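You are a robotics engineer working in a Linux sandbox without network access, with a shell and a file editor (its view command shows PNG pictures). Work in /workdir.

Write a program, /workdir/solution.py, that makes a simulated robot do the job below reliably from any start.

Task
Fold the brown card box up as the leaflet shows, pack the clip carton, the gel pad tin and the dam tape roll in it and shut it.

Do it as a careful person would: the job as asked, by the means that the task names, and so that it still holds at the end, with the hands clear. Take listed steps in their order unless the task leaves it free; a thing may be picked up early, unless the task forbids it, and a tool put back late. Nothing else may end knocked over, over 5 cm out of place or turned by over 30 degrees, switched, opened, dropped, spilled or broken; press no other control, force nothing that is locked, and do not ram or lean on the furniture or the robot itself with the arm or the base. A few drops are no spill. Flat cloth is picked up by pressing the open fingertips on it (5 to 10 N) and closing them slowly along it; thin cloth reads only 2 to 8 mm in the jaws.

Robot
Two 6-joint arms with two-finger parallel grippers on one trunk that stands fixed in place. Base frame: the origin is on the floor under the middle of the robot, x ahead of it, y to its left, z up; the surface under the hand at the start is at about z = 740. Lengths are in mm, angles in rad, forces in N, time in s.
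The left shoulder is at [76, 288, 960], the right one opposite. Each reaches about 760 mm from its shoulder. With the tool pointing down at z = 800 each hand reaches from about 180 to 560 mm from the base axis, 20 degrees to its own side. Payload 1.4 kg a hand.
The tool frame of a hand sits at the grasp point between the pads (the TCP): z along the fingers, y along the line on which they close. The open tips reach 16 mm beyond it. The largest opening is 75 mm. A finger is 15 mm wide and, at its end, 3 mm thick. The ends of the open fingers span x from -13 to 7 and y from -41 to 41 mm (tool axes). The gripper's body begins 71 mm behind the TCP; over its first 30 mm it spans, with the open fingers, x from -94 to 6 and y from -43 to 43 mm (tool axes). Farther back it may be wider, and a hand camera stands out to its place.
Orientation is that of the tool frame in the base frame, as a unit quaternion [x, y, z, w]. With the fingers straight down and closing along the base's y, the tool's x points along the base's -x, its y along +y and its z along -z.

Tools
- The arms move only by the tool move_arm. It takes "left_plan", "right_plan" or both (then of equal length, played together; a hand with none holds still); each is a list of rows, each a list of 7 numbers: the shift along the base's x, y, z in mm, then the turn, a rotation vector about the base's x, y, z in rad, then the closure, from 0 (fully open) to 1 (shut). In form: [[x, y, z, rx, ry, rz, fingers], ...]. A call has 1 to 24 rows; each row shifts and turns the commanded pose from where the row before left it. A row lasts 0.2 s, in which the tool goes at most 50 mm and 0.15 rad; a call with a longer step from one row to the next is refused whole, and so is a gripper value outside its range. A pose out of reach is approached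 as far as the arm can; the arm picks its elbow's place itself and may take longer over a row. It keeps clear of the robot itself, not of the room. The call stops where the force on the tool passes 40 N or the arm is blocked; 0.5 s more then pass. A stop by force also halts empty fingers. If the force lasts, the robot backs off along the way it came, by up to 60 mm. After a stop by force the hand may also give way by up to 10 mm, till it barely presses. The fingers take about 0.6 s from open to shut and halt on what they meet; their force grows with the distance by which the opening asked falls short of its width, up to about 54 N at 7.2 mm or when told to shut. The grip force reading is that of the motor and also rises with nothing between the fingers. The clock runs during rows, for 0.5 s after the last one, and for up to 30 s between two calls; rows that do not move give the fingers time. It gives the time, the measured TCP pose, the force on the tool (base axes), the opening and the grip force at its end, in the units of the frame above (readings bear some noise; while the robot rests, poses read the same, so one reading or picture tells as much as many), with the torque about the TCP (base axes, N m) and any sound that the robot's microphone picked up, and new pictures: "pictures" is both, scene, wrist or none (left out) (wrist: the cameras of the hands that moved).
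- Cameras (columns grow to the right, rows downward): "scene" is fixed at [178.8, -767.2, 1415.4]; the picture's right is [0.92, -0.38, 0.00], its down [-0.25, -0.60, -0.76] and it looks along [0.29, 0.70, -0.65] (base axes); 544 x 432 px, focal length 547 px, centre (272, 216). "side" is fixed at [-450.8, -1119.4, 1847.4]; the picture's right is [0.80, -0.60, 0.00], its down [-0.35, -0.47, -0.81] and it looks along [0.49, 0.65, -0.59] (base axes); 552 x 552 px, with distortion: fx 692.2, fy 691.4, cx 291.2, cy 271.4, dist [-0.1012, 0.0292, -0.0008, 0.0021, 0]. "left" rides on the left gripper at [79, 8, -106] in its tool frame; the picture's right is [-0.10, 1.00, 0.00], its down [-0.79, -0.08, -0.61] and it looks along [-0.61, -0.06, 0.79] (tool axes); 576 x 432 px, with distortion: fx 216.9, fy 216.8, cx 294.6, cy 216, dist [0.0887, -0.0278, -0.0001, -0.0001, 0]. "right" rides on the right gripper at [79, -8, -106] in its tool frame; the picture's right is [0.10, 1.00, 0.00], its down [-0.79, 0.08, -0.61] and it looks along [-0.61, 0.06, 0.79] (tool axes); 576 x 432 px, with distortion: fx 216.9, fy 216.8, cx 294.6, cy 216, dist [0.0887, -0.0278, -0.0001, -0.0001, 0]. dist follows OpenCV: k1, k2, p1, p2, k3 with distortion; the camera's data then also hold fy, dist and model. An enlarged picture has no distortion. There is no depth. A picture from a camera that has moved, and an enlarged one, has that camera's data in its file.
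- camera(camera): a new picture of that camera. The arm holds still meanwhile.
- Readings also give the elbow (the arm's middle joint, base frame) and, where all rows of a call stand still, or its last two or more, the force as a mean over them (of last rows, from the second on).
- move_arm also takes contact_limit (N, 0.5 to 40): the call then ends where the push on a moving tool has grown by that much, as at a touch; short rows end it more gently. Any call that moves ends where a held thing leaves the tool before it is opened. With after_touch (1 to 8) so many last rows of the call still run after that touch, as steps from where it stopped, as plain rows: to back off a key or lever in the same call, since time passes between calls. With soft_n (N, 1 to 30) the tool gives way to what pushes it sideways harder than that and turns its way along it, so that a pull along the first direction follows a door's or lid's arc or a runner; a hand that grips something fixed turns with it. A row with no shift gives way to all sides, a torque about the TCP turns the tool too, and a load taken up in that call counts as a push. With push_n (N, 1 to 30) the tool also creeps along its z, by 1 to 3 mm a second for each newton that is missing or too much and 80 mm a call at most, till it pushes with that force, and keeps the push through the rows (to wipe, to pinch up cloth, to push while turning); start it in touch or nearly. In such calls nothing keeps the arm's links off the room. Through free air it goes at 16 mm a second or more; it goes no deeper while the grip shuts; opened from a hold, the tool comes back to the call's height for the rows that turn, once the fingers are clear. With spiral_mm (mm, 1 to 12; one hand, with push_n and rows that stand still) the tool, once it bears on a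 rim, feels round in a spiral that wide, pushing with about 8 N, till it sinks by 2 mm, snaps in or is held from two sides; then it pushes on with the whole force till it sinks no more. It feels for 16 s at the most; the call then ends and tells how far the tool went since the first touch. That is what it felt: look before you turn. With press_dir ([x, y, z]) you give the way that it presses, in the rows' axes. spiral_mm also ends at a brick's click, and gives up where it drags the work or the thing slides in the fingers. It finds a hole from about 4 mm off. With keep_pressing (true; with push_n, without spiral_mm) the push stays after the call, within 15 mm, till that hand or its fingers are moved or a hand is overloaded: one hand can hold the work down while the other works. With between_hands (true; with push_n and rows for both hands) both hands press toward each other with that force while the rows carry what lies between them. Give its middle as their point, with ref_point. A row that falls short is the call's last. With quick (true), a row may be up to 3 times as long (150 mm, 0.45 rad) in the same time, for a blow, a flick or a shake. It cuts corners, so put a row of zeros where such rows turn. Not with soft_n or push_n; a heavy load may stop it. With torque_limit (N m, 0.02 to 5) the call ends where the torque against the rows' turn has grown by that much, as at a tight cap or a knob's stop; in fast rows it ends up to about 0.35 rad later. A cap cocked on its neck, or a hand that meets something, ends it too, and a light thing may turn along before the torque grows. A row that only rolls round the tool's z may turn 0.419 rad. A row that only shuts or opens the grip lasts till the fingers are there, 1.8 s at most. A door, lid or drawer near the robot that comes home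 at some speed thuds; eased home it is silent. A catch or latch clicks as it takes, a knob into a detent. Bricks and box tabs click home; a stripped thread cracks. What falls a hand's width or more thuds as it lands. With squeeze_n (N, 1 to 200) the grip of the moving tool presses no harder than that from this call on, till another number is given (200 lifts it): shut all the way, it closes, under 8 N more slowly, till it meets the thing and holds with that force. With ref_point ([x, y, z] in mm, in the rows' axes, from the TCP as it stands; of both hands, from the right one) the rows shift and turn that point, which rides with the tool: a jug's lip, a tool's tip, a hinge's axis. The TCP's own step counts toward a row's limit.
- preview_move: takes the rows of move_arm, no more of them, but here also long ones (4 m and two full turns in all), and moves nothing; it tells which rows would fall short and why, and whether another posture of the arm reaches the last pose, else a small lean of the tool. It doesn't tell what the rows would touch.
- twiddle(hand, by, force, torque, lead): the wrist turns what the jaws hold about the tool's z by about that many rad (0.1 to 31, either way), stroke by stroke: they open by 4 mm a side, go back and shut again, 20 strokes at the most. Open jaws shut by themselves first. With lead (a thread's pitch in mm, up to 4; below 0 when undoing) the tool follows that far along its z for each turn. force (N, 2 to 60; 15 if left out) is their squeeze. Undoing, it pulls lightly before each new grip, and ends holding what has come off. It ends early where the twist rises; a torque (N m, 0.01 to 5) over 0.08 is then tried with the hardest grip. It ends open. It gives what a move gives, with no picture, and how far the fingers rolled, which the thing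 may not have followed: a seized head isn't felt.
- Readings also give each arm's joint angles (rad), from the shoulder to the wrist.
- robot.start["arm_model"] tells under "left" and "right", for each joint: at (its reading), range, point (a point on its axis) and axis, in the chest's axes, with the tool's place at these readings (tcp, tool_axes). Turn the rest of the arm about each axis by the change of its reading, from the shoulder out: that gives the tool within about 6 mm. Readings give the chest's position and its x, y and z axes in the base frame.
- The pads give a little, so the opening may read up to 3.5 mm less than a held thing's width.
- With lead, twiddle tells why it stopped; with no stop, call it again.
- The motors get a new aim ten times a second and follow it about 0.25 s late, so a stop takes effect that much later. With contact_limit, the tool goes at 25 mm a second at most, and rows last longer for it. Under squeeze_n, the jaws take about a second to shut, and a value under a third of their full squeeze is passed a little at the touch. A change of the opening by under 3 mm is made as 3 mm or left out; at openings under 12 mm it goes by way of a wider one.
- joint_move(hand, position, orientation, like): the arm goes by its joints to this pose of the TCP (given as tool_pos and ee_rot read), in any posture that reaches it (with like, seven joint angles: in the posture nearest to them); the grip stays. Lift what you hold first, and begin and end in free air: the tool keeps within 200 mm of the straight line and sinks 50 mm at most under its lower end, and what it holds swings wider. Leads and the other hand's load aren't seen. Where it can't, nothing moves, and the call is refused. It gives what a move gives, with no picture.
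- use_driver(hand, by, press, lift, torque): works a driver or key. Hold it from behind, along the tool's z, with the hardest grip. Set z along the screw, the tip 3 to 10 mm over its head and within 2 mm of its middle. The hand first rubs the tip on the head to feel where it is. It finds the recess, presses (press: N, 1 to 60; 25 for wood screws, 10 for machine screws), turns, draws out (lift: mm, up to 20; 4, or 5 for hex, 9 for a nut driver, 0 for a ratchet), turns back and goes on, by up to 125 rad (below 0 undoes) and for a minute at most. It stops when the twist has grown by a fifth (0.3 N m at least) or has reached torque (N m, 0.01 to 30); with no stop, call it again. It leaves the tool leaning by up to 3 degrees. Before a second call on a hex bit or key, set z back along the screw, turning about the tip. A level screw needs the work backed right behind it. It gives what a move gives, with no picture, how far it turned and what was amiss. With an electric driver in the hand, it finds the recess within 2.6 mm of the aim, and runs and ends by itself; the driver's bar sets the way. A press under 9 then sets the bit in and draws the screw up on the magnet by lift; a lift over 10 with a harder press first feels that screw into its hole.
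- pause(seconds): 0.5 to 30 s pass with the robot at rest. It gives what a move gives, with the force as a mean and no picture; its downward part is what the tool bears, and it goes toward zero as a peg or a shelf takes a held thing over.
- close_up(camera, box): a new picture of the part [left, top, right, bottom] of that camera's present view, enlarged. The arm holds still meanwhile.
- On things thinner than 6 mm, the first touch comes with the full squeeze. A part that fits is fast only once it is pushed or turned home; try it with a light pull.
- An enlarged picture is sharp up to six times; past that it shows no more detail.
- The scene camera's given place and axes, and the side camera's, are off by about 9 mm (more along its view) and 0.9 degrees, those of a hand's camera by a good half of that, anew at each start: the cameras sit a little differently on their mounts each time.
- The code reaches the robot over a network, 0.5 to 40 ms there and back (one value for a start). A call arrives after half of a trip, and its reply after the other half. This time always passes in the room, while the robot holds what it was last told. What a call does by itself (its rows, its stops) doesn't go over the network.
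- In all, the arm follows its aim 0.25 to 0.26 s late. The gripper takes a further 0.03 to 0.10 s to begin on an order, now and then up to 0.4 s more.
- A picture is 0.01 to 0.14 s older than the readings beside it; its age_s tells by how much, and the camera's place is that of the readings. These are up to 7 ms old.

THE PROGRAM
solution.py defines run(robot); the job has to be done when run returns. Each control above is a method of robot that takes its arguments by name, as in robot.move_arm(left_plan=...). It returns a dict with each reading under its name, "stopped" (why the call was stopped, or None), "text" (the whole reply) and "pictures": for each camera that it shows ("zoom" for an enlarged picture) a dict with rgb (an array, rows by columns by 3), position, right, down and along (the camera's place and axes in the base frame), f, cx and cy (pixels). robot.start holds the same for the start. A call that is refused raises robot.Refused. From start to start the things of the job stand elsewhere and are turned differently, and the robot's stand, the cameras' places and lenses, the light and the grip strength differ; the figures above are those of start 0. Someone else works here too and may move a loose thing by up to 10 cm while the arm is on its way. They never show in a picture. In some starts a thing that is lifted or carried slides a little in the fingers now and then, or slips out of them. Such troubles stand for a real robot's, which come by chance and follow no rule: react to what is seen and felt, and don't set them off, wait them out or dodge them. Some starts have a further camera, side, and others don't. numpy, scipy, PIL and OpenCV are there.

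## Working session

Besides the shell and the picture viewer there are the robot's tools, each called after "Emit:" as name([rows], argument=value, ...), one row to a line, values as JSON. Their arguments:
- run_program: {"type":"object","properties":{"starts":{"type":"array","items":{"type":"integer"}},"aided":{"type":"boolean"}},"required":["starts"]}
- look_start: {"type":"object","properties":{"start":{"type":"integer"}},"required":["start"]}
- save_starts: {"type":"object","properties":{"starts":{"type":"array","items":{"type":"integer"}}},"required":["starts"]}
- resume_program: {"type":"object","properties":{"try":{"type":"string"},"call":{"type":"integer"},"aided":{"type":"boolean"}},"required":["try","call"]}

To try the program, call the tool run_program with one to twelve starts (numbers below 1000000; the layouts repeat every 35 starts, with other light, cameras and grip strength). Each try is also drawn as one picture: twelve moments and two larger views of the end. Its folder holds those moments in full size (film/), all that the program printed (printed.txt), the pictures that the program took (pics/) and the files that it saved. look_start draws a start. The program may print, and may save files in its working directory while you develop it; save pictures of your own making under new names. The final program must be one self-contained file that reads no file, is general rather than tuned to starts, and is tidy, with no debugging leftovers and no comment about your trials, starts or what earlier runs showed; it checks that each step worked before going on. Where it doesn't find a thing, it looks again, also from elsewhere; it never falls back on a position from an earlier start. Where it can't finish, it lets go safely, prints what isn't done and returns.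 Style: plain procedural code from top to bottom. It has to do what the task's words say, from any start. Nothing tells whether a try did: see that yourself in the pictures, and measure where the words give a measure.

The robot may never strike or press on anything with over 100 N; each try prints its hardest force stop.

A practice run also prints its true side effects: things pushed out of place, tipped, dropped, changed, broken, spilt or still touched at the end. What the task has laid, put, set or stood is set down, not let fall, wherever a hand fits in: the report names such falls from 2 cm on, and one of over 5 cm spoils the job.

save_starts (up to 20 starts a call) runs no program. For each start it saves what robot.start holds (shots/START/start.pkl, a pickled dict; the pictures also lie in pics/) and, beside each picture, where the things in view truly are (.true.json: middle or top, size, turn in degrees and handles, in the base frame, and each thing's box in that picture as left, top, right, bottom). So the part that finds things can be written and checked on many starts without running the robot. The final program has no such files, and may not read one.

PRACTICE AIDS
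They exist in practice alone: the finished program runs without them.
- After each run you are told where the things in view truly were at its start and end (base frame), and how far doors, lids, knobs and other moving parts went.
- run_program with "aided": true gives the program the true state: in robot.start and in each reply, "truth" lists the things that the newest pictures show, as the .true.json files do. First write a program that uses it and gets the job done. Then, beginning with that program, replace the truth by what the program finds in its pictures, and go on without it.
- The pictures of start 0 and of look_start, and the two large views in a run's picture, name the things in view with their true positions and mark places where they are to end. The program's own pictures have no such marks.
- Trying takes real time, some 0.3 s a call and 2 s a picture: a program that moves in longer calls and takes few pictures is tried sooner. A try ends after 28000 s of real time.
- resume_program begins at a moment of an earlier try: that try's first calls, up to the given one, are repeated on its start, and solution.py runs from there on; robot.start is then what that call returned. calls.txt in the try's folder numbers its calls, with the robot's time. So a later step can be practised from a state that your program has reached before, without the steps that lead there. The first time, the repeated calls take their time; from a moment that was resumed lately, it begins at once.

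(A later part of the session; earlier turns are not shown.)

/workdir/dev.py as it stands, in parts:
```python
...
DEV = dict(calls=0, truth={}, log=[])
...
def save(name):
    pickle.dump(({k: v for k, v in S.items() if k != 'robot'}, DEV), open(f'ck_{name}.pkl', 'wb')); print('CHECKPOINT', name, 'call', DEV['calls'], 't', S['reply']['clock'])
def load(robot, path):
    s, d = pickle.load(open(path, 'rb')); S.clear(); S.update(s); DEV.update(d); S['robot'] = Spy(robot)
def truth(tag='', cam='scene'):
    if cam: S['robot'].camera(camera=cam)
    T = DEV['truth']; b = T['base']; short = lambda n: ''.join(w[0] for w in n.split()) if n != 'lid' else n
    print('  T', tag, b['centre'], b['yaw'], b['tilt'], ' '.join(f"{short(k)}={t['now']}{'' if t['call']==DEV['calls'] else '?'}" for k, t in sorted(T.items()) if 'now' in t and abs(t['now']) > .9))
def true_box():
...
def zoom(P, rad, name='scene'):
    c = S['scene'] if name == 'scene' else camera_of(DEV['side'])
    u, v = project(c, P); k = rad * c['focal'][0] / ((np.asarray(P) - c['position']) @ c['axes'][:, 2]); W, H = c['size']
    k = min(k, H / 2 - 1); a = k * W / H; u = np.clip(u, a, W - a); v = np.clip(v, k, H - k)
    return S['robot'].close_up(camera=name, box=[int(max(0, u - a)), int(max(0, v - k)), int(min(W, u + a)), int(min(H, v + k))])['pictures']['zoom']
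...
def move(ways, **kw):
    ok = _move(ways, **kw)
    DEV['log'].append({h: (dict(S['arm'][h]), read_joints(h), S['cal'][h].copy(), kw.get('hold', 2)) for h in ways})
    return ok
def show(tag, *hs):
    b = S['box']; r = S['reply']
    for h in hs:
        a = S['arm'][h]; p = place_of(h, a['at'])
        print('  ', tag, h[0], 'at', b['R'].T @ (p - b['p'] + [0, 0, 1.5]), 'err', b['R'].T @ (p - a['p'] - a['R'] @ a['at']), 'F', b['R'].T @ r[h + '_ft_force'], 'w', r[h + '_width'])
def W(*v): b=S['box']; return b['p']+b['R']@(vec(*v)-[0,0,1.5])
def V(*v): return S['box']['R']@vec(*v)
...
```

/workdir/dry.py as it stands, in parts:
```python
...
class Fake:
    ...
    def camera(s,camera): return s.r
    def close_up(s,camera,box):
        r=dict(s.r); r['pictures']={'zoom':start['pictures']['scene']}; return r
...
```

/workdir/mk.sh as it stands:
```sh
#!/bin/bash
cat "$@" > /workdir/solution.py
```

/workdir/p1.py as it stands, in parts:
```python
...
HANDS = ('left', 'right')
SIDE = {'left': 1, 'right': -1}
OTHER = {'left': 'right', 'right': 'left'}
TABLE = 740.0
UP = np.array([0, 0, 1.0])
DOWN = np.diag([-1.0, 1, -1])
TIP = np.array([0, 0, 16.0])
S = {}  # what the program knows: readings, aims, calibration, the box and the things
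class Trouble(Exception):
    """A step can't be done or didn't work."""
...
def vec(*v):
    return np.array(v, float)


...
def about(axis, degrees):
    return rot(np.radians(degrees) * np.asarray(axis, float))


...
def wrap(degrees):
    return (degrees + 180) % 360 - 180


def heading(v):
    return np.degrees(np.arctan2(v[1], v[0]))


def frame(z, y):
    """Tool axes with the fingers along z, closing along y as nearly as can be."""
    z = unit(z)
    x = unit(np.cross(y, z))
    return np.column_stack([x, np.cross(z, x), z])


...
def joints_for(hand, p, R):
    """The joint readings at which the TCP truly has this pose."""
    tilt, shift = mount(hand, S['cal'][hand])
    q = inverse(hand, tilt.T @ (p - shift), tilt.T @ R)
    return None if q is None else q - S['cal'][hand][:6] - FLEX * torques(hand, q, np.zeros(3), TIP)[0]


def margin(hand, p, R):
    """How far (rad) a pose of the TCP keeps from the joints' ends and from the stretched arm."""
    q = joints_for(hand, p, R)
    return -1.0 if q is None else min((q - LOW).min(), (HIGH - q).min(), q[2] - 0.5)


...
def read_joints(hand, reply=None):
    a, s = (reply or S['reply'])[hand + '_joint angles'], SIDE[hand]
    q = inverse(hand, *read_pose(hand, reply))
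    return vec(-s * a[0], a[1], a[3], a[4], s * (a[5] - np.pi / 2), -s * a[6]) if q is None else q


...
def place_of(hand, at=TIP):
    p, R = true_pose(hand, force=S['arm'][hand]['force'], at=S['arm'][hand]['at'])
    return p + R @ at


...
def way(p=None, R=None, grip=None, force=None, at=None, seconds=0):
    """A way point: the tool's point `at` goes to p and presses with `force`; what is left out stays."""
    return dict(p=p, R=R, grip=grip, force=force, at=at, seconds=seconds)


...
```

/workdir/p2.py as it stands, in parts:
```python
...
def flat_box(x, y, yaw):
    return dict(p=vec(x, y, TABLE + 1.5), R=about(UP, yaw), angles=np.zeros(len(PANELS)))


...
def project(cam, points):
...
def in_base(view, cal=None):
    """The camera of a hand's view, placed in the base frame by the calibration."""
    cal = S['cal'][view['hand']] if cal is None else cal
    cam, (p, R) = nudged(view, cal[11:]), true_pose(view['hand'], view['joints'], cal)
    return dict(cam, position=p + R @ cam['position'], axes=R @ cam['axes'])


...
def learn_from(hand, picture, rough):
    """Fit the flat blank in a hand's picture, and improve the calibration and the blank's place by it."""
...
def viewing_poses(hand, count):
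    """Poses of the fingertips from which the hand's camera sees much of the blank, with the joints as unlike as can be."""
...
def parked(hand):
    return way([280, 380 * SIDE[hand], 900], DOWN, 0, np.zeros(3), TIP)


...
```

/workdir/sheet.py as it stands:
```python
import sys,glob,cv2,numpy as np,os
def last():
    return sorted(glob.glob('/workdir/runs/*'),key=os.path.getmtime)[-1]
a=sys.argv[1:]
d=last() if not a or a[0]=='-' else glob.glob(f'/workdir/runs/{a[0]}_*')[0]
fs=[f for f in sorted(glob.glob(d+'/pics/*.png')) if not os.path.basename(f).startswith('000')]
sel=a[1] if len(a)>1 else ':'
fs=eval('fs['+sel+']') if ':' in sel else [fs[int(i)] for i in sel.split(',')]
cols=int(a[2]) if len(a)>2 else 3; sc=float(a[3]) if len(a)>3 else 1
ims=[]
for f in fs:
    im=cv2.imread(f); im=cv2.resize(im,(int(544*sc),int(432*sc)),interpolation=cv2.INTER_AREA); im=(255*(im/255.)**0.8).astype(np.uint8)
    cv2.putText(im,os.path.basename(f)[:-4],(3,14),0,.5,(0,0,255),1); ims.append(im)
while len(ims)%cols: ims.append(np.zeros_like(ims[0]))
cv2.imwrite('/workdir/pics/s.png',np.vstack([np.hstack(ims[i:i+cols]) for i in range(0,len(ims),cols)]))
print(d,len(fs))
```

Emit:
run_program(starts=[12], aided=true)

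```text
start 12: the program ran to its end; ended at 94 s after 36 calls; force stops 0; side effects: kit box is still touched; picture: runs/023_start12/film.png
truly, at the start (base frame, mm): brown card box middle [316.0, -39.0, 741.0], turned -86.0 degrees; clip carton middle [433.0, -305.0, 750.0], turned 31.0 degrees; brown card box inside top [318.0, -39.0, 743.0], turned -86.0 degrees; gel pad tin middle [323.0, -341.0, 749.0], turned -97.0 degrees; dam tape roll middle [405.0, 160.0, 749.0], turned -166.0 degrees; brown card box left side middle [308.0, 72.0, 741.0], turned to 0.0 degrees (shut 90.0, open 0.0); brown card box left front ear middle [214.0, 65.0, 741.0], turned to -0.0 degrees (shut 90.0, open 0.0); brown card box front wall middle [223.0, -46.0, 741.0], turned to -0.0 degrees (shut 90.0, open 0.0); brown card box wall top middle [195.0, -48.0, 741.0], turned to -0.0 degrees (shut 90.0, open 0.0); brown card box inner wall middle [168.0, -50.0, 741.0], turned to -0.0 degrees (shut 90.0, open 0.0); brown card box left back ear middle [401.0, 78.0, 741.0], turned to 0.0 degrees (shut 90.0, open 0.0); brown card box back wall middle [410.0, -33.0, 741.0], turned to -0.0 degrees (shut 90.0, open 0.0); brown card box right side middle [324.0, -150.0, 741.0], turned to 0.0 degrees (shut 90.0, open 0.0); brown card box right front ear middle [229.0, -157.0, 741.0], turned to -0.0 degrees (shut 90.0, open 0.0); brown card box left lid wing middle [494.0, 74.0, 741.0], turned to 0.0 degrees (shut 90.0, open 0.0); brown card box right back ear middle [417.0, -143.0, 741.0], turned to 0.0 degrees (shut 90.0, open 0.0)
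truly, at the end (base frame, mm): brown card box middle [316.0, -40.0, 741.0], turned -86.0 degrees; clip carton middle [433.0, -305.0, 750.0], turned 31.0 degrees; brown card box inside top [318.0, -39.0, 743.0], turned -86.0 degrees; gel pad tin middle [323.0, -341.0, 749.0], turned -97.0 degrees; dam tape roll middle [405.0, 160.0, 749.0], turned -166.0 degrees; brown card box left side middle [308.0, 71.0, 741.0], turned to 0.1 degrees (shut 90.0, open 0.0); brown card box front wall middle [223.0, -46.0, 741.0], turned to 0.0 degrees (shut 90.0, open 0.0); brown card box back wall middle [410.0, -33.0, 741.0], turned to 0.1 degrees (shut 90.0, open 0.0); brown card box right side middle [324.0, -151.0, 742.0], turned to 0.1 degrees (shut 90.0, open 0.0); brown card box left front ear middle [214.0, 64.0, 742.0], turned to 0.0 degrees (shut 90.0, open 0.0); brown card box left back ear middle [401.0, 78.0, 742.0], turned to 0.1 degrees (shut 90.0, open 0.0); brown card box wall top middle [195.0, -48.0, 742.0], turned to -0.0 degrees (shut 90.0, open 0.0); brown card box right front ear middle [230.0, -157.0, 742.0], turned to -0.0 degrees (shut 90.0, open 0.0); brown card box right back ear middle [417.0, -144.0, 742.0], turned to 0.1 degrees (shut 90.0, open 0.0); brown card box inner wall middle [168.0, -50.0, 742.0], turned to -0.0 degrees (shut 90.0, open 0.0); brown card box lid middle [498.0, -27.0, 742.0], turned to -0.0 degrees (shut 90.0, open 0.0)
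truly, parts that move: brown card box left side turns from 90 (shut) to 0 (open) degrees: 0 at the start, 0 to 0.1 on the way, 0.1 at the end; brown card box left front ear turns from 90 (shut) to 0 (open) degrees: -0 at the start, -0 to -0 on the way, 0 at the end; brown card box front wall turns from 90 (shut) to 0 (open) degrees: -0 at the start, -0 to -0 on the way, 0 at the end; brown card box wall top turns from 90 (shut) to 0 (open) degrees: -0 at the start, -0 to -0 on the way, -0 at the end; brown card box inner wall turns from 90 (shut) to 0 (open) degrees: -0 at the start, -0 to -0 on the way, -0 at the end; brown card box left back ear turns from 90 (shut) to 0 (open) degrees: 0 at the start, 0 to 0.1 on the way, 0.1 at the end; brown card box back wall turns from 90 (shut) to 0 (open) degrees: -0 at the start, -0 to 0.1 on the way, 0.1 at the end; brown card box right side turns from 90 (shut) to 0 (open) degrees: 0 at the start, 0 to 0.1 on the way, 0.1 at the end
CHECKPOINT cal call 15 t 71.5
[array([317.9, -38.9, -86.3])]
  T  [316.0, -39.0, 741.0] -86.0 0 
[-0.2  2.9  0.7]
   above r at [141.9  -2.1   9.1] err [ 0.9 -2.1 -0.9] F [-0.   1.   0.6] w 0.0
   above l at [-32.3  -1.4   5.8] err [-2.3 -1.4 -4.2] F [-0.7  0.7  2.2] w 0.0
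   down r at [143.6  -0.8   0.8] err [ 3.6 -0.8 -0.6] F [0.2 0.9 5.9] w 0.0
   down l at [-31.2  -0.2   3.8] err [-1.2 -0.2  0.8] F [-2.8 -0.  23.6] w 0.0
   pushed r at [134.4  -0.1   1.6] err [-1.6 -0.1  0.2] F [ 8.2 -2.3  2. ] w 0.0
   pushed l at [-31.3  -0.1   3.8] err [-1.3 -0.1  0.8] F [-3.4  0.1 23.3] w 0.0
   arc 10 r at [108.    2.6  17.2] err [-27.3   2.6   7.1] F [ 1.3  0.2 -2.8] w 0.0
  T  [316.0, -40.0, 741.0] -86.0 0 
   arc 25 r at [105.4   2.   25.9] err [-25.9   2.    3.5] F [ 0.2 -1.3 -3.4] w 0.0
  T  [316.0, -40.0, 741.0] -86.0 0 
   arc 45 r at [101.    0.4  34.7] err [-20.5   0.4  -1.8] F [ 0.7 -1.5 -2.2] w 0.0
  T  [316.0, -40.0, 741.0] -86.0 0 
   arc 75 r at [96.7 -2.4 39.6] err [-2.6 -2.4 -9.7] F [ 1.7  0.3 -4.1] w 0.0
  T  [316.0, -40.0, 741.0] -86.0 0 
   arc 105 r at [91.  -2.8 32.8] err [ 17.4  -2.8 -16.5] F [ 2.1 -4.9  0.7] w 0.0
  T  [316.0, -40.0, 741.0] -86.0 0 
  T released [316.0, -40.0, 741.0] -86.0 0
```

```bash
cd /workdir; ls runs/023_start12/pics | grep png | tail -12; cat runs/023_start12/calls.txt | sed -n 15,40p | cut -c1-200; python sheet.py 023 -7:-6 1 2
```

```text
017_right.png
018_right.png
020_right.png
022_right.png
025_scene.png
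035_zoom.png
037_scene.png
039_scene.png
041_scene.png
043_scene.png
045_scene.png
047_scene.png
15 71.5 s move_arm
16 72.0 s camera
17 75.6 s move_arm
18 76.8 s move_arm
19 77.9 s move_arm
20 79.0 s move_arm
21 80.1 s move_arm
22 82.1 s move_arm
23 83.6 s move_arm
24 83.6 s close_up
25 84.9 s move_arm
26 84.9 s camera
27 86.5 s move_arm
28 86.5 s camera
29 88.2 s move_arm
30 88.2 s camera
31 90.6 s move_arm
32 90.6 s camera
33 92.7 s move_arm
34 92.7 s camera
35 94.5 s move_arm
36 94.5 s camera
/workdir/runs/023_start12 1
```

View /workdir/pics/s.png

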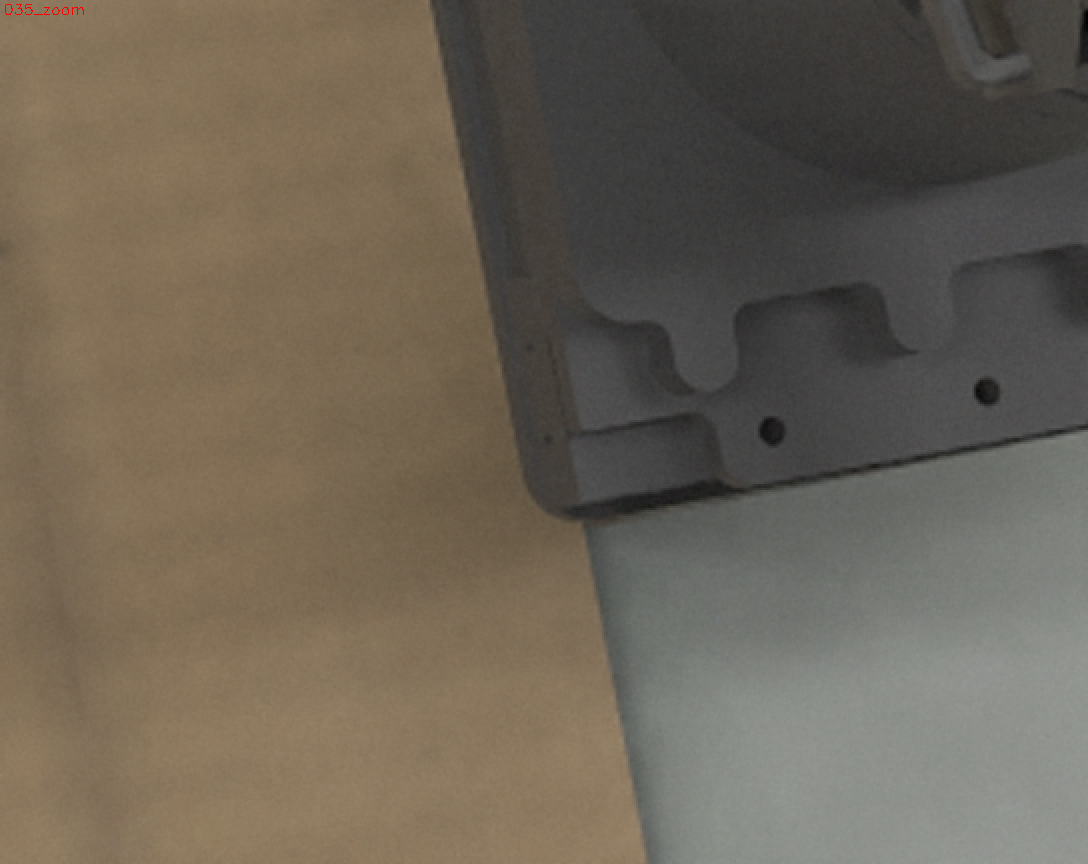

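```bash
cd /workdir; cat >> dev.py <<'E'
def hzoom(h,P,rad):
    c=in_base(dict(S['lens'][h],joints=read_joints(h)))
    u,v=project(c,P); k=rad*c['focal'][0]/((np.asarray(P)-c['position'])@c['axes'][:,2]); Wd,H=c['size']
    k=min(k,H/2-1); a=k*Wd/H; u=np.clip(u,a,Wd-a); v=np.clip(v,k,H-k)
    return S['robot'].close_up(camera=h,box=[int(max(0,u-a)),int(max(0,v-k)),int(min(Wd,u+a)),int(min(H,v+k))])['pictures']['zoom']
def ang(*names): return [DEV['truth'][n]['now'] if DEV['truth'][n]['call']==DEV['calls'] else None for n in names]
E
cat > x3.py <<'E'
def trial(h,s,lean,grip,N):
    print('TRIAL lean',lean,'grip',grip,'N',N)
    R=frame(V(-s*np.sin(np.radians(lean)),0,-np.cos(np.radians(lean))),V(-1,0,0))
    at=vec(0,3*s,16) if grip else vec(0,-37.5*s,16)
    z=(6 if grip else 3)*np.sin(np.radians(lean))
    move({h:[way(W(141*s,0,20),R,grip,at=at),way(W(139*s,0,8))]})
    move({h:[way(W(139*s,0,z)),way(force=[0,0,-3])]},speed=30); show('down',h)
    move({h:[way(W(136*s,0,z)),way(force=V(-s*N,0,-2))]},speed=20); show('pushed',h)
    hzoom(h,W(136*s,0,0),20)
    for dz in (0,2,4,7):
        t=dz/49.5; d=V(s*np.cos(t),0,np.sin(t))
        move({h:way(W(86.5*s,0,z)+49.5*d,force=-N*d+[0,0,.5],seconds=.6)}); show(f'up {dz}',h)
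        hzoom(h,W(136*s,0,0),20) if dz in (2,7) else S['robot'].camera(camera=h); print('       ',ang('right side'))
    move({h:[way(force=[0,0,0]),way(W(141*s,0,20))]})
def run(robot):
    load(robot,'/workdir/runs/023_start12/ck_cal.pkl'); s=1; o='left'; h='right'
    Ro=frame(V(s*np.sin(.45),0,-np.cos(.45)),V(-1,0,0))
    move({o:[way(W(-30*s,0,70),Ro,1,at=TIP),way(W(-30*s,0,10))],h:way(W(142*s,0,70),DOWN,at=TIP)})
    move({o:[way(W(-30*s,0,3)),way(force=[0,0,-18])]},speed=30)
    trial(h,s,3,1,5); trial(h,s,8,0,5); trial(h,s,20,0,5)
E
./mk.sh p1.py p2.py dev.py x3.py
```

```text
(no output)
```

Emit:
resume_program(try="runs/023_start12", call=15, aided=true)

```text
start 12: the program ran to its end; ended at 113 s after 41 calls; force stops 0; side effects: kit box is still touched; picture: runs/024_start12/film.png
truly, at the start (base frame, mm): brown card box middle [316.0, -39.0, 741.0], turned -86.0 degrees; clip carton middle [433.0, -305.0, 750.0], turned 31.0 degrees; brown card box inside top [318.0, -39.0, 743.0], turned -86.0 degrees; gel pad tin middle [323.0, -341.0, 749.0], turned -97.0 degrees; dam tape roll middle [405.0, 160.0, 749.0], turned -166.0 degrees; brown card box left side middle [308.0, 72.0, 741.0], turned to 0.0 degrees (shut 90.0, open 0.0); brown card box left front ear middle [214.0, 65.0, 741.0], turned to -0.0 degrees (shut 90.0, open 0.0); brown card box front wall middle [223.0, -46.0, 741.0], turned to -0.0 degrees (shut 90.0, open 0.0); brown card box wall top middle [195.0, -48.0, 741.0], turned to -0.0 degrees (shut 90.0, open 0.0); brown card box inner wall middle [168.0, -50.0, 741.0], turned to -0.0 degrees (shut 90.0, open 0.0); brown card box left back ear middle [401.0, 78.0, 741.0], turned to 0.0 degrees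 (shut 90.0, open 0.0); brown card box back wall middle [410.0, -33.0, 741.0], turned to -0.0 degrees (shut 90.0, open 0.0); brown card box right side middle [324.0, -150.0, 741.0], turned to 0.0 degrees (shut 90.0, open 0.0); brown card box right front ear middle [229.0, -157.0, 741.0], turned to -0.0 degrees (shut 90.0, open 0.0); brown card box left lid wing middle [494.0, 74.0, 741.0], turned to 0.0 degrees (shut 90.0, open 0.0); brown card box right back ear middle [417.0, -143.0, 741.0], turned to 0.0 degrees (shut 90.0, open 0.0)
truly, at the end (base frame, mm): brown card box middle [316.0, -40.0, 741.0], turned -86.0 degrees; clip carton middle [433.0, -305.0, 750.0], turned 31.0 degrees; brown card box inside top [318.0, -39.0, 743.0], turned -86.0 degrees; gel pad tin middle [323.0, -341.0, 749.0], turned -97.0 degrees; dam tape roll middle [405.0, 160.0, 749.0], turned -166.0 degrees; brown card box right side middle [324.0, -150.0, 742.0], turned to 0.7 degrees (shut 90.0, open 0.0); brown card box left side middle [309.0, 71.0, 741.0], turned to 0.1 degrees (shut 90.0, open 0.0); brown card box front wall middle [223.0, -46.0, 741.0], turned to 0.0 degrees (shut 90.0, open 0.0); brown card box right front ear middle [230.0, -157.0, 742.0], turned to -0.0 degrees (shut 90.0, open 0.0); brown card box back wall middle [410.0, -33.0, 741.0], turned to 0.1 degrees (shut 90.0, open 0.0); brown card box right back ear middle [417.0, -144.0, 742.0], turned to 0.0 degrees (shut 90.0, open 0.0); brown card box left front ear middle [214.0, 64.0, 742.0], turned to 0.0 degrees (shut 90.0, open 0.0); brown card box left back ear middle [402.0, 78.0, 742.0], turned to 0.1 degrees (shut 90.0, open 0.0); brown card box wall top middle [195.0, -48.0, 742.0], turned to -0.0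 degrees (shut 90.0, open 0.0); brown card box inner wall middle [168.0, -50.0, 742.0], turned to -0.0 degrees (shut 90.0, open 0.0); brown card box lid middle [498.0, -27.0, 742.0], turned to -0.1 degrees (shut 90.0, open 0.0)
truly, parts that move: brown card box left side turns from 90 (shut) to 0 (open) degrees: 0 at the start, 0 to 0.1 on the way, 0.1 at the end; brown card box left front ear turns from 90 (shut) to 0 (open) degrees: -0 at the start, -0 to -0 on the way, 0 at the end; brown card box front wall turns from 90 (shut) to 0 (open) degrees: -0 at the start, -0 to -0 on the way, 0 at the end; brown card box wall top turns from 90 (shut) to 0 (open) degrees: -0 at the start, -0 to -0 on the way, -0 at the end; brown card box inner wall turns from 90 (shut) to 0 (open) degrees: -0 at the start, -0 to -0 on the way, -0 at the end; brown card box left back ear turns from 90 (shut) to 0 (open) degrees: 0 at the start, 0 to 0.1 on the way, 0.1 at the end; brown card box back wall turns from 90 (shut) to 0 (open) degrees: -0 at the start, -0 to 0.1 on the way, 0.1 at the end; brown card box right side turns from 90 (shut) to 0 (open) degrees: 0 at the start, 0 to 4.7 on the way, 0.7 at the end
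TRIAL lean 3 grip 1 N 5
   down r at [136.7  -0.8  -0.3] err [-2.3 -0.8 -0.6] F [-1.1  3.5  8.8] w 0.0
   pushed r at [134.2  -0.3  -0.1] err [-1.8 -0.3 -0.4] F [ 7.5 -5.2  2.4] w 0.0
   up 0 r at [134.3  -0.1  -0. ] err [-1.7 -0.1 -0.3] F [ 6.5 -4.4  0.2] w 0.0
        [0.0]
   up 2 r at [134.4   0.1   1.3] err [-1.6  0.1 -1. ] F [ 6.4 -0.5 -4. ] w 0.0
        [0.7]
   up 4 r at [134.2   0.1   2. ] err [-1.7  0.1 -2.3] F [ 6.6 -0.5 -4.4] w 0.0
        [1.7]
   up 7 r at [133.9   0.1   4.3] err [-1.6  0.1 -3. ] F [ 5.8  0.3 -4.1] w 0.0
        [4.3]
TRIAL lean 8 grip 0 N 5
   down r at [138.4  -0.4  -0.2] err [-0.6 -0.4 -0.7] F [0.9 2.1 8.3] w 74.8
   pushed r at [135.    0.5   0.2] err [-1.   0.5 -0.2] F [ 8.1 -5.7  2.1] w 75.1
   up 0 r at [135.    0.6   0.2] err [-1.   0.6 -0.2] F [ 7.  -3.3  1.6] w 75.1
        [0.9]
   up 2 r at [135.2   0.9   0.8] err [-0.8  0.9 -1.6] F [ 5.1  0.7 -3.8] w 75.1
        [1.0]
   up 4 r at [135.1   0.9   1.7] err [-0.7  0.9 -2.7] F [ 7.2 -0.2 -3.9] w 75.1
        [2.1]
   up 7 r at [134.8   0.8   3.8] err [-0.7  0.8 -3.6] F [ 6.   1.4 -5.1] w 75.1
        [4.6]
TRIAL lean 20 grip 0 N 5
   down r at [136.6  -2.8   0.4] err [-2.4 -2.8 -0.6] F [1.3 1.4 8.8] w 74.8
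   pushed r at [135.2  -2.2   0.8] err [-0.8 -2.2 -0.3] F [ 6.7 -4.   4.6] w 75.1
   up 0 r at [135.   -2.2   0.8] err [-1.  -2.2 -0.2] F [ 7.1 -1.8  4.1] w 75.1
        [0.5]
   up 2 r at [135.3  -1.7   2.1] err [-0.7 -1.7 -0.9] F [ 4.9 -0.6 -3.5] w 75.1
        [1.2]
   up 4 r at [135.2  -1.7   2.7] err [-0.7 -1.7 -2.3] F [ 6.  -0.7 -4.3] w 75.1
        [2.1]
   up 7 r at [135.   -1.5   4.9] err [-0.5 -1.5 -3.1] F [ 5.4  0.2 -4.9] w 75.1
        [4.7]
```

```bash
cd /workdir; ls runs/024_start12/pics | grep png; python - <<'E'
import glob,cv2,numpy as np
fs=sorted(glob.glob('/workdir/runs/024_start12/pics/*zoom.png'))[-9:]
ims=[(255*(cv2.imread(f)/255.)**.6).astype(np.uint8) for f in fs]
cv2.imwrite('/workdir/pics/s.png',np.vstack([np.hstack(ims[i:i+3]) for i in (0,3,6)]))
E
```

```text
033_zoom.png
035_right.png
037_zoom.png
039_right.png
042_zoom.png
048_zoom.png
050_right.png
052_zoom.png
054_right.png
057_zoom.png
063_zoom.png
065_right.png
067_zoom.png
069_right.png
072_zoom.png
```

View /workdir/pics/s.png

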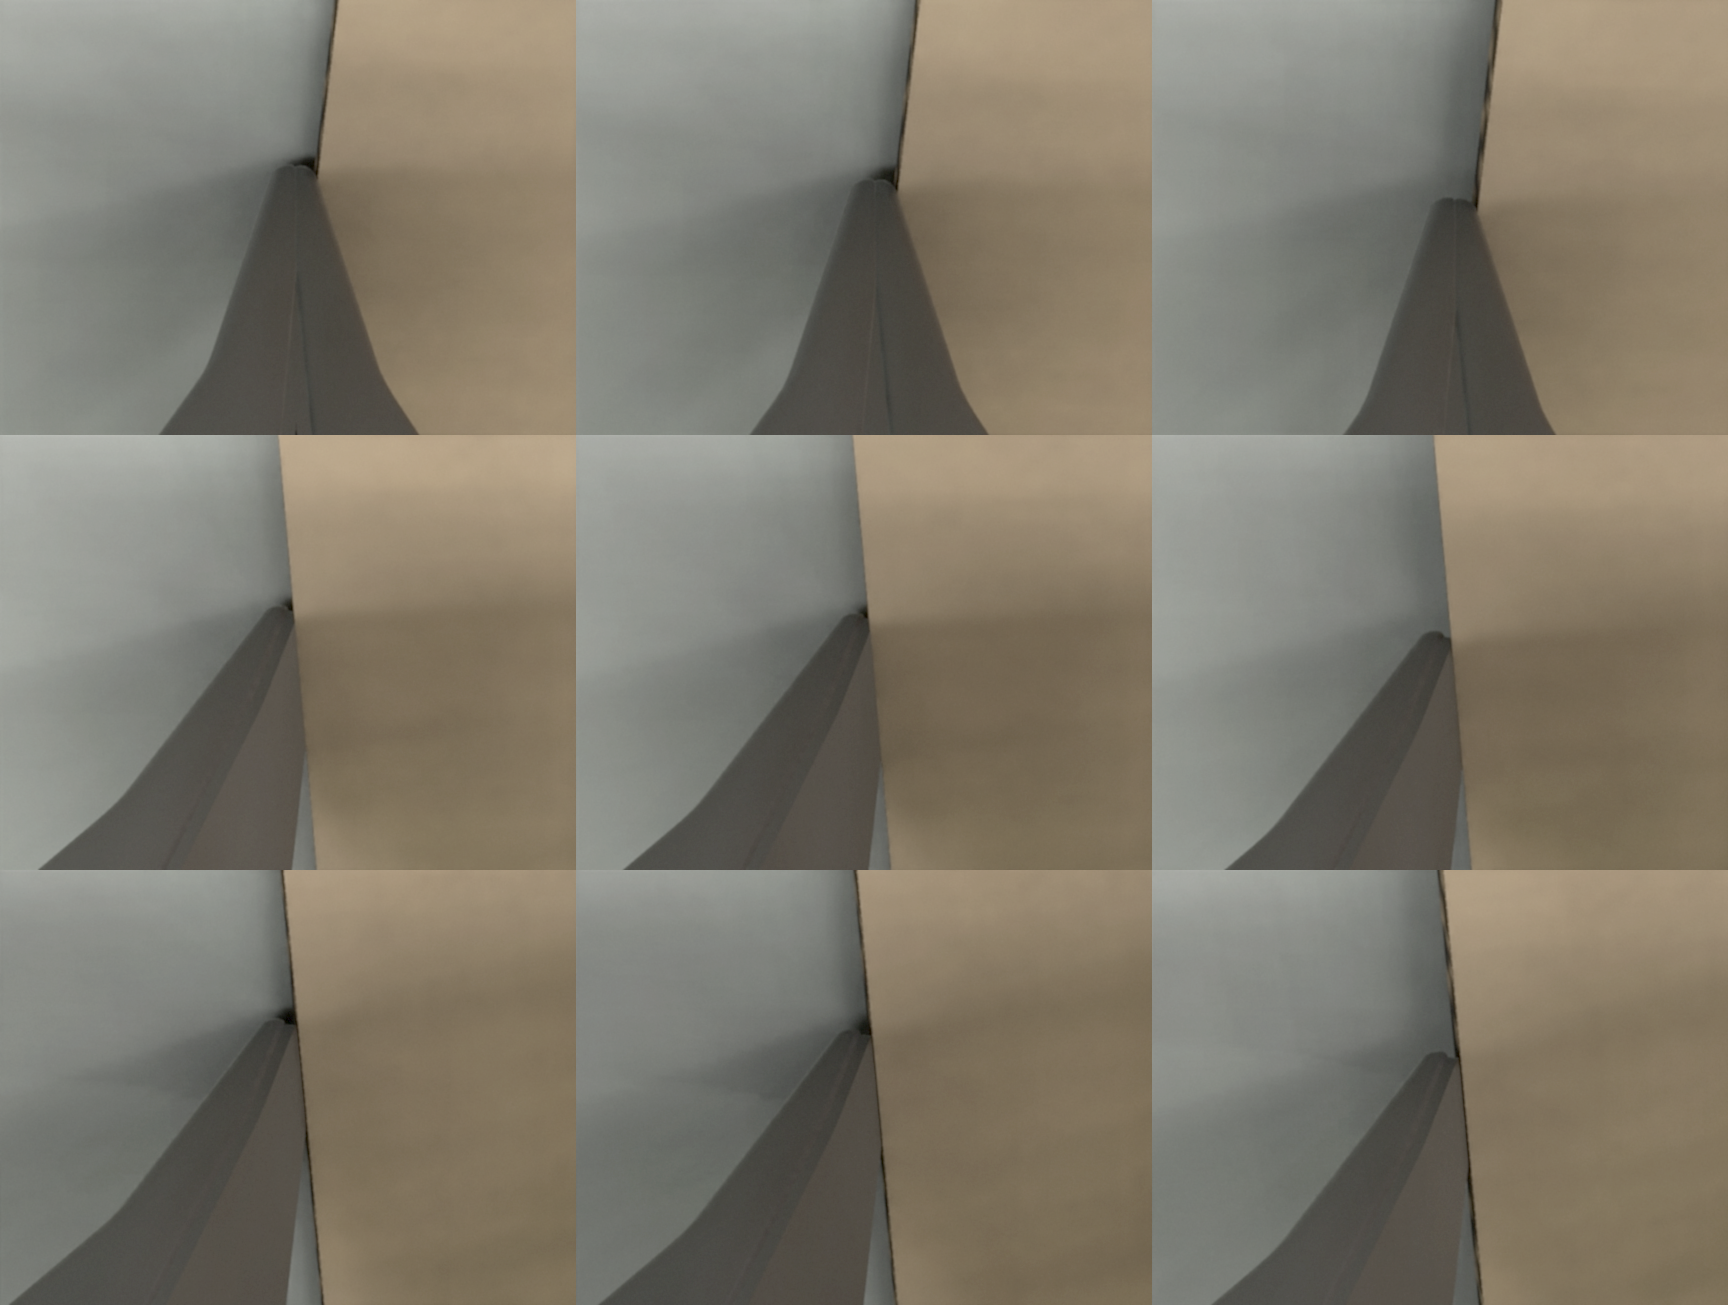

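```bash
cd /workdir; cat > t14.py <<'E'
exec(open('p1.py').read())
S['cal']={h:np.zeros(17) for h in HANDS}
np.set_printoptions(precision=2,suppress=True,linewidth=200)
def tool(b,lu=0,lv=0): return about([0,1,0],lu)@about([-1,0,0],lv)@about(UP,b)@DOWN
for cx,cy in ((370,-50),(400,-50),(400,-90)):
  print(cx,cy)
  for b in (90,-90):
    for lu,w in ((5,75),(8,50),(12,30)):
      out=[]
      for lv in (0,-10,-20,-30):
        R=tool(b,lu,lv); at=vec(0,w/2*np.sign(R[0,1]),16)
        p=vec(cx+136,cy-50,740)-R@at; q=joints_for('right',p,R)
        out.append(f"{margin('right',p,R):.2f}"+(f"(q2={q[2]:.2f},q5={q[5]:.2f})" if q is not None else ''))
      print(' bulge',b,'lean',lu,out)
E
python t14.py
```

```text
370 -50
 bulge 90 lean 5 ['0.45(q2=1.02,q5=-1.05)', '0.61(q2=1.20,q5=-1.10)', '0.74(q2=1.35,q5=-1.14)', '0.86(q2=1.46,q5=-1.18)']
 bulge 90 lean 8 ['0.25(q2=0.75,q5=-1.08)', '0.45(q2=0.98,q5=-1.12)', '0.59(q2=1.15,q5=-1.16)', '0.71(q2=1.28,q5=-1.20)']
 bulge 90 lean 12 ['-1.00', '0.13(q2=0.63,q5=-1.14)', '0.38(q2=0.88,q5=-1.18)', '0.53(q2=1.05,q5=-1.22)']
 bulge -90 lean 5 ['0.14(q2=1.34,q5=1.92)', '0.20(q2=1.44,q5=1.86)', '0.25(q2=1.52,q5=1.81)', '0.30(q2=1.57,q5=1.76)']
 bulge -90 lean 8 ['0.16(q2=1.14,q5=1.90)', '0.21(q2=1.26,q5=1.85)', '0.26(q2=1.35,q5=1.80)', '0.30(q2=1.41,q5=1.76)']
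 bulge -90 lean 12 ['0.17(q2=0.87,q5=1.88)', '0.23(q2=1.03,q5=1.83)', '0.27(q2=1.15,q5=1.79)', '0.31(q2=1.23,q5=1.75)']
400 -50
 bulge 90 lean 5 ['0.19(q2=0.69,q5=-1.08)', '0.44(q2=0.94,q5=-1.13)', '0.62(q2=1.12,q5=-1.17)', '0.74(q2=1.24,q5=-1.21)']
 bulge 90 lean 8 ['-1.00', '0.09(q2=0.59,q5=-1.15)', '0.36(q2=0.86,q5=-1.19)', '0.52(q2=1.02,q5=-1.22)']
 bulge 90 lean 12 ['-1.00', '-1.00', '-1.00', '0.18(q2=0.68,q5=-1.24)']
 bulge -90 lean 5 ['0.16(q2=1.10,q5=1.90)', '0.22(q2=1.23,q5=1.84)', '0.26(q2=1.31,q5=1.79)', '0.31(q2=1.37,q5=1.75)']
 bulge -90 lean 8 ['0.18(q2=0.84,q5=1.88)', '0.23(q2=1.00,q5=1.83)', '0.27(q2=1.11,q5=1.78)', '0.32(q2=1.18,q5=1.74)']
 bulge -90 lean 12 ['-1.00', '0.15(q2=0.65,q5=1.82)', '0.29(q2=0.83,q5=1.77)', '0.32(q2=0.95,q5=1.74)']
400 -90
 bulge 90 lean 5 ['0.40(q2=0.93,q5=-1.15)', '0.53(q2=1.09,q5=-1.20)', '0.64(q2=1.21,q5=-1.25)', '0.72(q2=1.30,q5=-1.30)']
 bulge 90 lean 8 ['0.06(q2=0.56,q5=-1.17)', '0.32(q2=0.82,q5=-1.22)', '0.47(q2=0.98,q5=-1.27)', '0.56(q2=1.09,q5=-1.31)']
 bulge 90 lean 12 ['-1.00', '-1.00', '0.09(q2=0.59,q5=-1.28)', '0.28(q2=0.78,q5=-1.33)']
 bulge -90 lean 5 ['0.24(q2=1.20,q5=1.82)', '0.30(q2=1.29,q5=1.76)', '0.36(q2=1.34,q5=1.70)', '0.41(q2=1.37,q5=1.65)']
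 bulge -90 lean 8 ['0.25(q2=0.97,q5=1.81)', '0.31(q2=1.08,q5=1.75)', '0.36(q2=1.15,q5=1.70)', '0.41(q2=1.19,q5=1.65)']
 bulge -90 lean 12 ['0.08(q2=0.58,q5=1.79)', '0.25(q2=0.77,q5=1.74)', '0.35(q2=0.88,q5=1.69)', '0.42(q2=0.95,q5=1.64)']
```

```bash
cd /workdir; cat > p3.py <<'E'


# ---------------------------------------------------------------- room for the hands

BALLS = np.array([[0, 0, 5, 12], [-12, 0, -25, 22], [-30, 0, -52, 33], [-44, 0, -125, 64], [85, 0, -115, 22], [-44, 0, -175, 44]], float)


def balls(p, R):
    """The middles of balls that cover a hand with its TCP at p."""
    return p + BALLS[:, :3] @ R.T


def gap_between(a, b):
    return (np.linalg.norm(a[..., :, None, :] - b[..., None, :, :], axis=-1) - BALLS[:, 3:] - BALLS[:, 3]).min((-1, -2))


def ease(hand, p, R):
    """Above 0 where a pose of the TCP is in reach and clear of the robot's body, 1 where it is well so."""
    return min(margin(hand, p, R) / 0.3, ((balls(p, R)[:, 0] - BALLS[:, 3]).min() - 150) / 40, 1.0)


def tool(bulge=0, out=0, across=0):
    """Tool axes: fingers down, their slanted edges towards the heading `bulge`, the wrist leant along the first and the second axis."""
    return about([0, 1, 0], out) @ about([-1, 0, 0], across) @ about(UP, bulge) @ DOWN


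def closure(opening):
    return 1 - opening / 75


# ---------------------------------------------------------------- sliding the blank

def slide_blank(x, y, yaw):
    """Draw the flat blank towards a place with a fingertip of each hand, as far as one hold allows."""
    box, middle = S['box'], vec(0, 56, 0)
    first, turn = box['p'] + box['R'] @ middle, wrap(yaw - heading(box['R'][:, 0]))
    shift = vec(x, y, TABLE + 1.5) + about(UP, yaw) @ middle - first

    def spot(point, part):
        return first + shift * part + about(UP, turn * part) @ box['R'] @ (point - middle) + 3 * UP

    points = [vec(u, v, 0) for v in (-140, -95, -40, 10, 50, 95, 150, 210) for u in (-60, 0, 60)] + [vec(u, v, 0) for u in (-112, 112) for v in (-40, 40)]
    for share in (1, 0.7, 0.5, 0.3):
        holds = {h: [] for h in HANDS}
        for h in HANDS:
            for point in points:
                path = [spot(point, part) for part in np.linspace(0, share, 4)]
                if min(p[0] for p in path) > S['edge'] + 15:
                    turns = [tool(b * SIDE[h], out, across * SIDE[h]) for b, out, across in ((0, -20, 25), (-50, -10, 20), (-60, 5, 15), (-40, -25, 35))]
                    score, R = max(((min(ease(h, p - R @ TIP, R) for p in path), R) for R in turns), key=lambda pair: pair[0])
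                    holds[h].append((score, point, R, np.array([balls(p - R @ TIP, R) for p in path])))
        pairs = [(min(a[0], b[0], gap_between(a[3], b[3]).min() / 50, np.linalg.norm(a[1] - b[1]) / 200,
                      (a[3][:, 0, 1] - b[3][:, 0, 1]).min() / 60), a, b) for a in holds['left'] for b in holds['right']]
        score, *chosen = max(pairs, key=lambda pair: pair[0], default=(0,))
        if score > 0.5:
            break
    else:
        raise Trouble('the blank lies out of the reach of both hands')
    hold, count = dict(zip(HANDS, chosen)), int(abs(turn) * share / 10) + 1
    move({h: [way(spot(hold[h][1], 0) + 80 * UP, hold[h][2], 1, at=TIP), way(spot(hold[h][1], 0) + 10 * UP)] for h in HANDS})
    move({h: [way(spot(hold[h][1], 0)), way(force=-13 * UP)] for h in HANDS}, speed=40)
    move({h: [way(spot(hold[h][1], share * (i + 1) / count)) for i in range(count)] for h in HANDS}, speed=80)
    a, b = (place_of(h) for h in HANDS)
    R = about(UP, heading(a - b) - heading(hold['left'][1] - hold['right'][1]))
    S['box'] = flat_box(*((a + b - R @ (hold['left'][1] + hold['right'][1])) / 2)[:2], heading(R[:, 0]))
    move({h: [way(force=np.zeros(3)), way(spot(hold[h][1], share) + 90 * UP)] for h in HANDS})


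def look_at_blank(hands=HANDS):
    """Measure where the flat blank lies now."""
    S['spots'].append(vec(*S['box']['p'][:2], heading(S['box']['R'][:, 0])))
    for h in hands:
        move({OTHER[h]: parked(OTHER[h])})
        for p, R in viewing_poses(h, 3):
            move({h: way(p, R, 0, at=TIP)}, hold=3, pictures='wrist')
            if learn_from(h, S['reply']['pictures'][h], 8):
                break
        else:
            raise Trouble('the blank is not where it was drawn to')


# ---------------------------------------------------------------- moves in the box's own axes

def boxed(p=None, R=None, grip=None, force=None, at=None, seconds=0):
    """A way point in the box's axes: away from the robot, towards the lid, and up from the table."""
    mirror = S['mirror']
    axes = S['box']['R'] * [mirror, 1, 1]
    return way(None if p is None else S['box']['p'] + axes @ (np.asarray(p) - 1.5 * UP), None if R is None else axes @ R * [1, mirror, 1], grip,
               None if force is None else axes @ force, None if at is None else np.asarray(at) * [1, mirror, 1], seconds)


def pad_corner(R, opening, side):
    """In the tool's axes, the lowest point of the pad's end on the finger that lies towards `side`."""
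    return vec(6 * np.clip(-R[2, 0] / 0.1, -1, 1), np.sign(R[:, 1] @ side) * opening / 2, 16)
E
cat >> dev.py <<'E'
def hands(): return ('right','left') if S['mirror']>0 else ('left','right')
def tboxrel():
    b=true_box(); return np.round(S['box']['R'].T@(b['p']+DEV.get('off',0)-S['box']['p']),1)[:2], round(wrap(heading(b['R'][:,0])-heading(S['box']['R'][:,0])),1)
E
cat > x3.py <<'E'
def run(robot):
    load(robot,'/workdir/runs/021_start15/ck_cal.pkl'); S['edge']=200; S['mirror']=1
    slide_blank(390,-40,0); print(S['box']['p'],heading(S['box']['R'][:,0])); look_at_blank(); print(S['spots']); truth(); save('p2')
    F,L=hands()
    move({F:parked(F)})
    move({L:[boxed([10,0,80],tool(0,-10,38),1,at=TIP),boxed([10,0,12])]})
    move({L:[boxed([10,0,4]),boxed(force=-20*UP)]},speed=40)
    for s,R,w in ((1,tool(-90,7,-5),55),(-1,tool(90,-10,-20),40)):
        at=pad_corner(R,w,[s,0,0]); N=5; v=-40
        move({F:[boxed([139*s,v,90],R,closure(w),at=at),boxed([139.5*s,v,10])]}); show('above',F)
        move({F:[boxed([139.5*s,v,.5]),boxed(force=-3*UP)]},speed=30); show('down',F)
        move({F:[boxed([136*s,v,.5]),boxed(force=[-s*N,0,-2])]},speed=20); show('pushed',F)
        a0=0
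        for a in (10,25,45,75,90,104):
            ws=[]
            for t in np.radians(np.linspace(a0,a,int((a-a0)/6)+2)[1:]):
                d=vec(s*np.cos(t),0,np.sin(t)); n=vec(-s*np.sin(t),0,np.cos(t)); ws.append(boxed(vec(86.5*s,v,1.5)+49.5*d-n,force=-N*d+n))
            move({F:ws},speed=40); show(f'arc {a}',F); a0=a
            truth(cam=F)
        move({F:[boxed(force=[0,0,0]),boxed([75*s,v,100])]}); truth('released',cam=F)
    move({F:parked(F)}); truth(); print(tboxrel()); save('sides')
E
./mk.sh p1.py p2.py p3.py dev.py x3.py
```

```text
(no output)
```

Emit:
resume_program(try="runs/021_start15", call=15, aided=true)

```text
start 15: the program crashed; ended at 107 s after 12 calls; force stops 0; side effects: kit box is still touched; picture: runs/025_start15/film.png
truly, at the start (base frame, mm): brown card box middle [396.0, 35.0, 741.0], turned -13.0 degrees; clip carton middle [259.0, -199.0, 750.0], turned -35.0 degrees; brown card box inside top [396.0, 37.0, 743.0], turned -13.0 degrees; gel pad tin middle [375.0, -267.0, 749.0], turned 139.0 degrees; dam tape roll middle [257.0, 340.0, 749.0], turned -87.0 degrees; brown card box left back ear middle [309.0, 151.0, 741.0], turned to 0.0 degrees (shut 90.0, open 0.0); brown card box back wall middle [417.0, 127.0, 741.0], turned to -0.0 degrees (shut 90.0, open 0.0); brown card box left lid wing middle [340.0, 239.0, 741.0], turned to 0.0 degrees (shut 90.0, open 0.0); brown card box lid middle [437.0, 213.0, 741.0], turned to -0.0 degrees (shut 90.0, open 0.0); brown card box left side middle [287.0, 61.0, 741.0], turned to -0.0 degrees (shut 90.0, open 0.0); brown card box lid flap middle [456.0, 295.0, 741.0], turned to 0.0 degrees (shut 90.0, open 0.0); brown card box right back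 ear middle [525.0, 101.0, 741.0], turned to 0.0 degrees (shut 90.0, open 0.0); brown card box right lid wing middle [536.0, 193.0, 741.0], turned to 0.0 degrees (shut 90.0, open 0.0); brown card box inner wall middle [362.0, -110.0, 741.0], turned to 0.0 degrees (shut 90.0, open 0.0); brown card box wall top middle [368.0, -83.0, 741.0], turned to -0.0 degrees (shut 90.0, open 0.0); brown card box right side middle [504.0, 10.0, 741.0], turned to -0.0 degrees (shut 90.0, open 0.0)
truly, at the end (base frame, mm): brown card box middle [392.0, -10.0, 741.0], turned -8.0 degrees; clip carton middle [259.0, -199.0, 750.0], turned -35.0 degrees; brown card box inside top [392.0, -9.0, 743.0], turned -8.0 degrees; gel pad tin middle [317.0, -247.0, 749.0], turned 136.0 degrees; dam tape roll middle [257.0, 340.0, 749.0], turned -87.0 degrees; brown card box back wall middle [404.0, 82.0, 741.0], turned to 0.1 degrees (shut 90.0, open 0.0); brown card box front wall middle [379.0, -103.0, 741.0], turned to 0.0 degrees (shut 90.0, open 0.0); brown card box right side middle [502.0, -26.0, 742.0], turned to 0.3 degrees (shut 90.0, open 0.0); brown card box left side middle [281.0, 5.0, 742.0], turned to 0.1 degrees (shut 90.0, open 0.0); brown card box wall top middle [375.0, -131.0, 742.0], turned to -0.0 degrees (shut 90.0, open 0.0); brown card box right back ear middle [514.0, 67.0, 742.0], turned to 0.2 degrees (shut 90.0, open 0.0); brown card box left back ear middle [294.0, 97.0, 742.0], turned to 0.2 degrees (shut 90.0, open 0.0); brown card box right front ear middle [489.0, -120.0, 742.0], turned to 0.2 degrees (shut 90.0, open 0.0); brown card box left front ear middle [269.0, -89.0, 742.0], turned to -0.0 degrees (shut 90.0, open 0.0); brown card box inner wall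 middle [371.0, -158.0, 742.0], turned to 0.1 degrees (shut 90.0, open 0.0); brown card box lid middle [416.0, 170.0, 742.0], turned to -0.0 degrees (shut 90.0, open 0.0)
truly, parts that move: brown card box left back ear turns from 90 (shut) to 0 (open) degrees: 0 at the start, 0 to 0.2 on the way, 0.2 at the end; brown card box back wall turns from 90 (shut) to 0 (open) degrees: -0 at the start, -0 to 0.2 on the way, 0.1 at the end; brown card box left lid wing turns from 90 (shut) to 0 (open) degrees: 0 at the start, 0 to 0 on the way, 0 at the end; brown card box lid turns from 90 (shut) to 0 (open) degrees: -0 at the start, -0.2 to -0 on the way, -0 at the end; brown card box left side turns from 90 (shut) to 0 (open) degrees: -0 at the start, -0 to 0.1 on the way, 0.1 at the end; brown card box lid flap turns from 90 (shut) to 0 (open) degrees: 0 at the start, 0 to 0 on the way, 0 at the end; brown card box right back ear turns from 90 (shut) to 0 (open) degrees: 0 at the start, 0 to 0.2 on the way, 0.2 at the end; brown card box right lid wing turns from 90 (shut) to 0 (open) degrees: 0 at the start, 0 to 0 on the way, 0 at the end
[400.3  -7.8 741.5] -10.21040558226974
[array([404. ,  33.9, -13.3]), array([400.5, -11.5,  -7.9])]
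  T  [392.0, -10.0, 741.0] -8.0 0 
CHECKPOINT p2 call 24 t 96.5
Traceback (most recent call last):
  File "solution.py", line 764, in run
    move({F:[boxed([139*s,v,90],R,closure(w),at=at),boxed([139.5*s,v,10])]}); show('above',F)
    ~~~~^^^^^^^^^^^^^^^^^^^^^^^^^^^^^^^^^^^^^^^^^^^^^^^^^^^^^^^^^^^^^^^^^^^^
  File "solution.py", line 734, in move
    ok = _move(ways, **kw)
  File "solution.py", line 218, in move
    plan = {h: aims(h, path) for h, path in sample(ways, speed, turn).items()}
               ~~~~^^^^^^^^^
  File "solution.py", line 206, in aims
    raise Trouble(f'the {hand} hand does not reach {np.round(state["p"])}')
<run_path>.Trouble: the right hand does not reach [508. -63. 850.]
```

```bash
cd /workdir; python - <<'E'
s=open('x3.py').read()
s=s.replace("""    load(robot,'/workdir/runs/021_start15/ck_cal.pkl'); S['edge']=200; S['mirror']=1
    slide_blank(390,-40,0); print(S['box']['p'],heading(S['box']['R'][:,0])); look_at_blank(); print(S['spots']); truth(); save('p2')
""","""    load(robot,'/workdir/runs/025_start15/ck_p2.pkl')
    slide_blank(390,-50,0); print(S['box']['p'],heading(S['box']['R'][:,0])); look_at_blank(); print(S['spots']); truth(); save('p2')
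""").replace("[boxed([139*s,v,90],R,closure(w),at=at),","[boxed([100*s,v,80],R,closure(w),at=at),boxed([139*s,v,30]),")
open('x3.py','w').write(s)
E
./mk.sh p1.py p2.py p3.py dev.py x3.py
```

```text
(no output)
```

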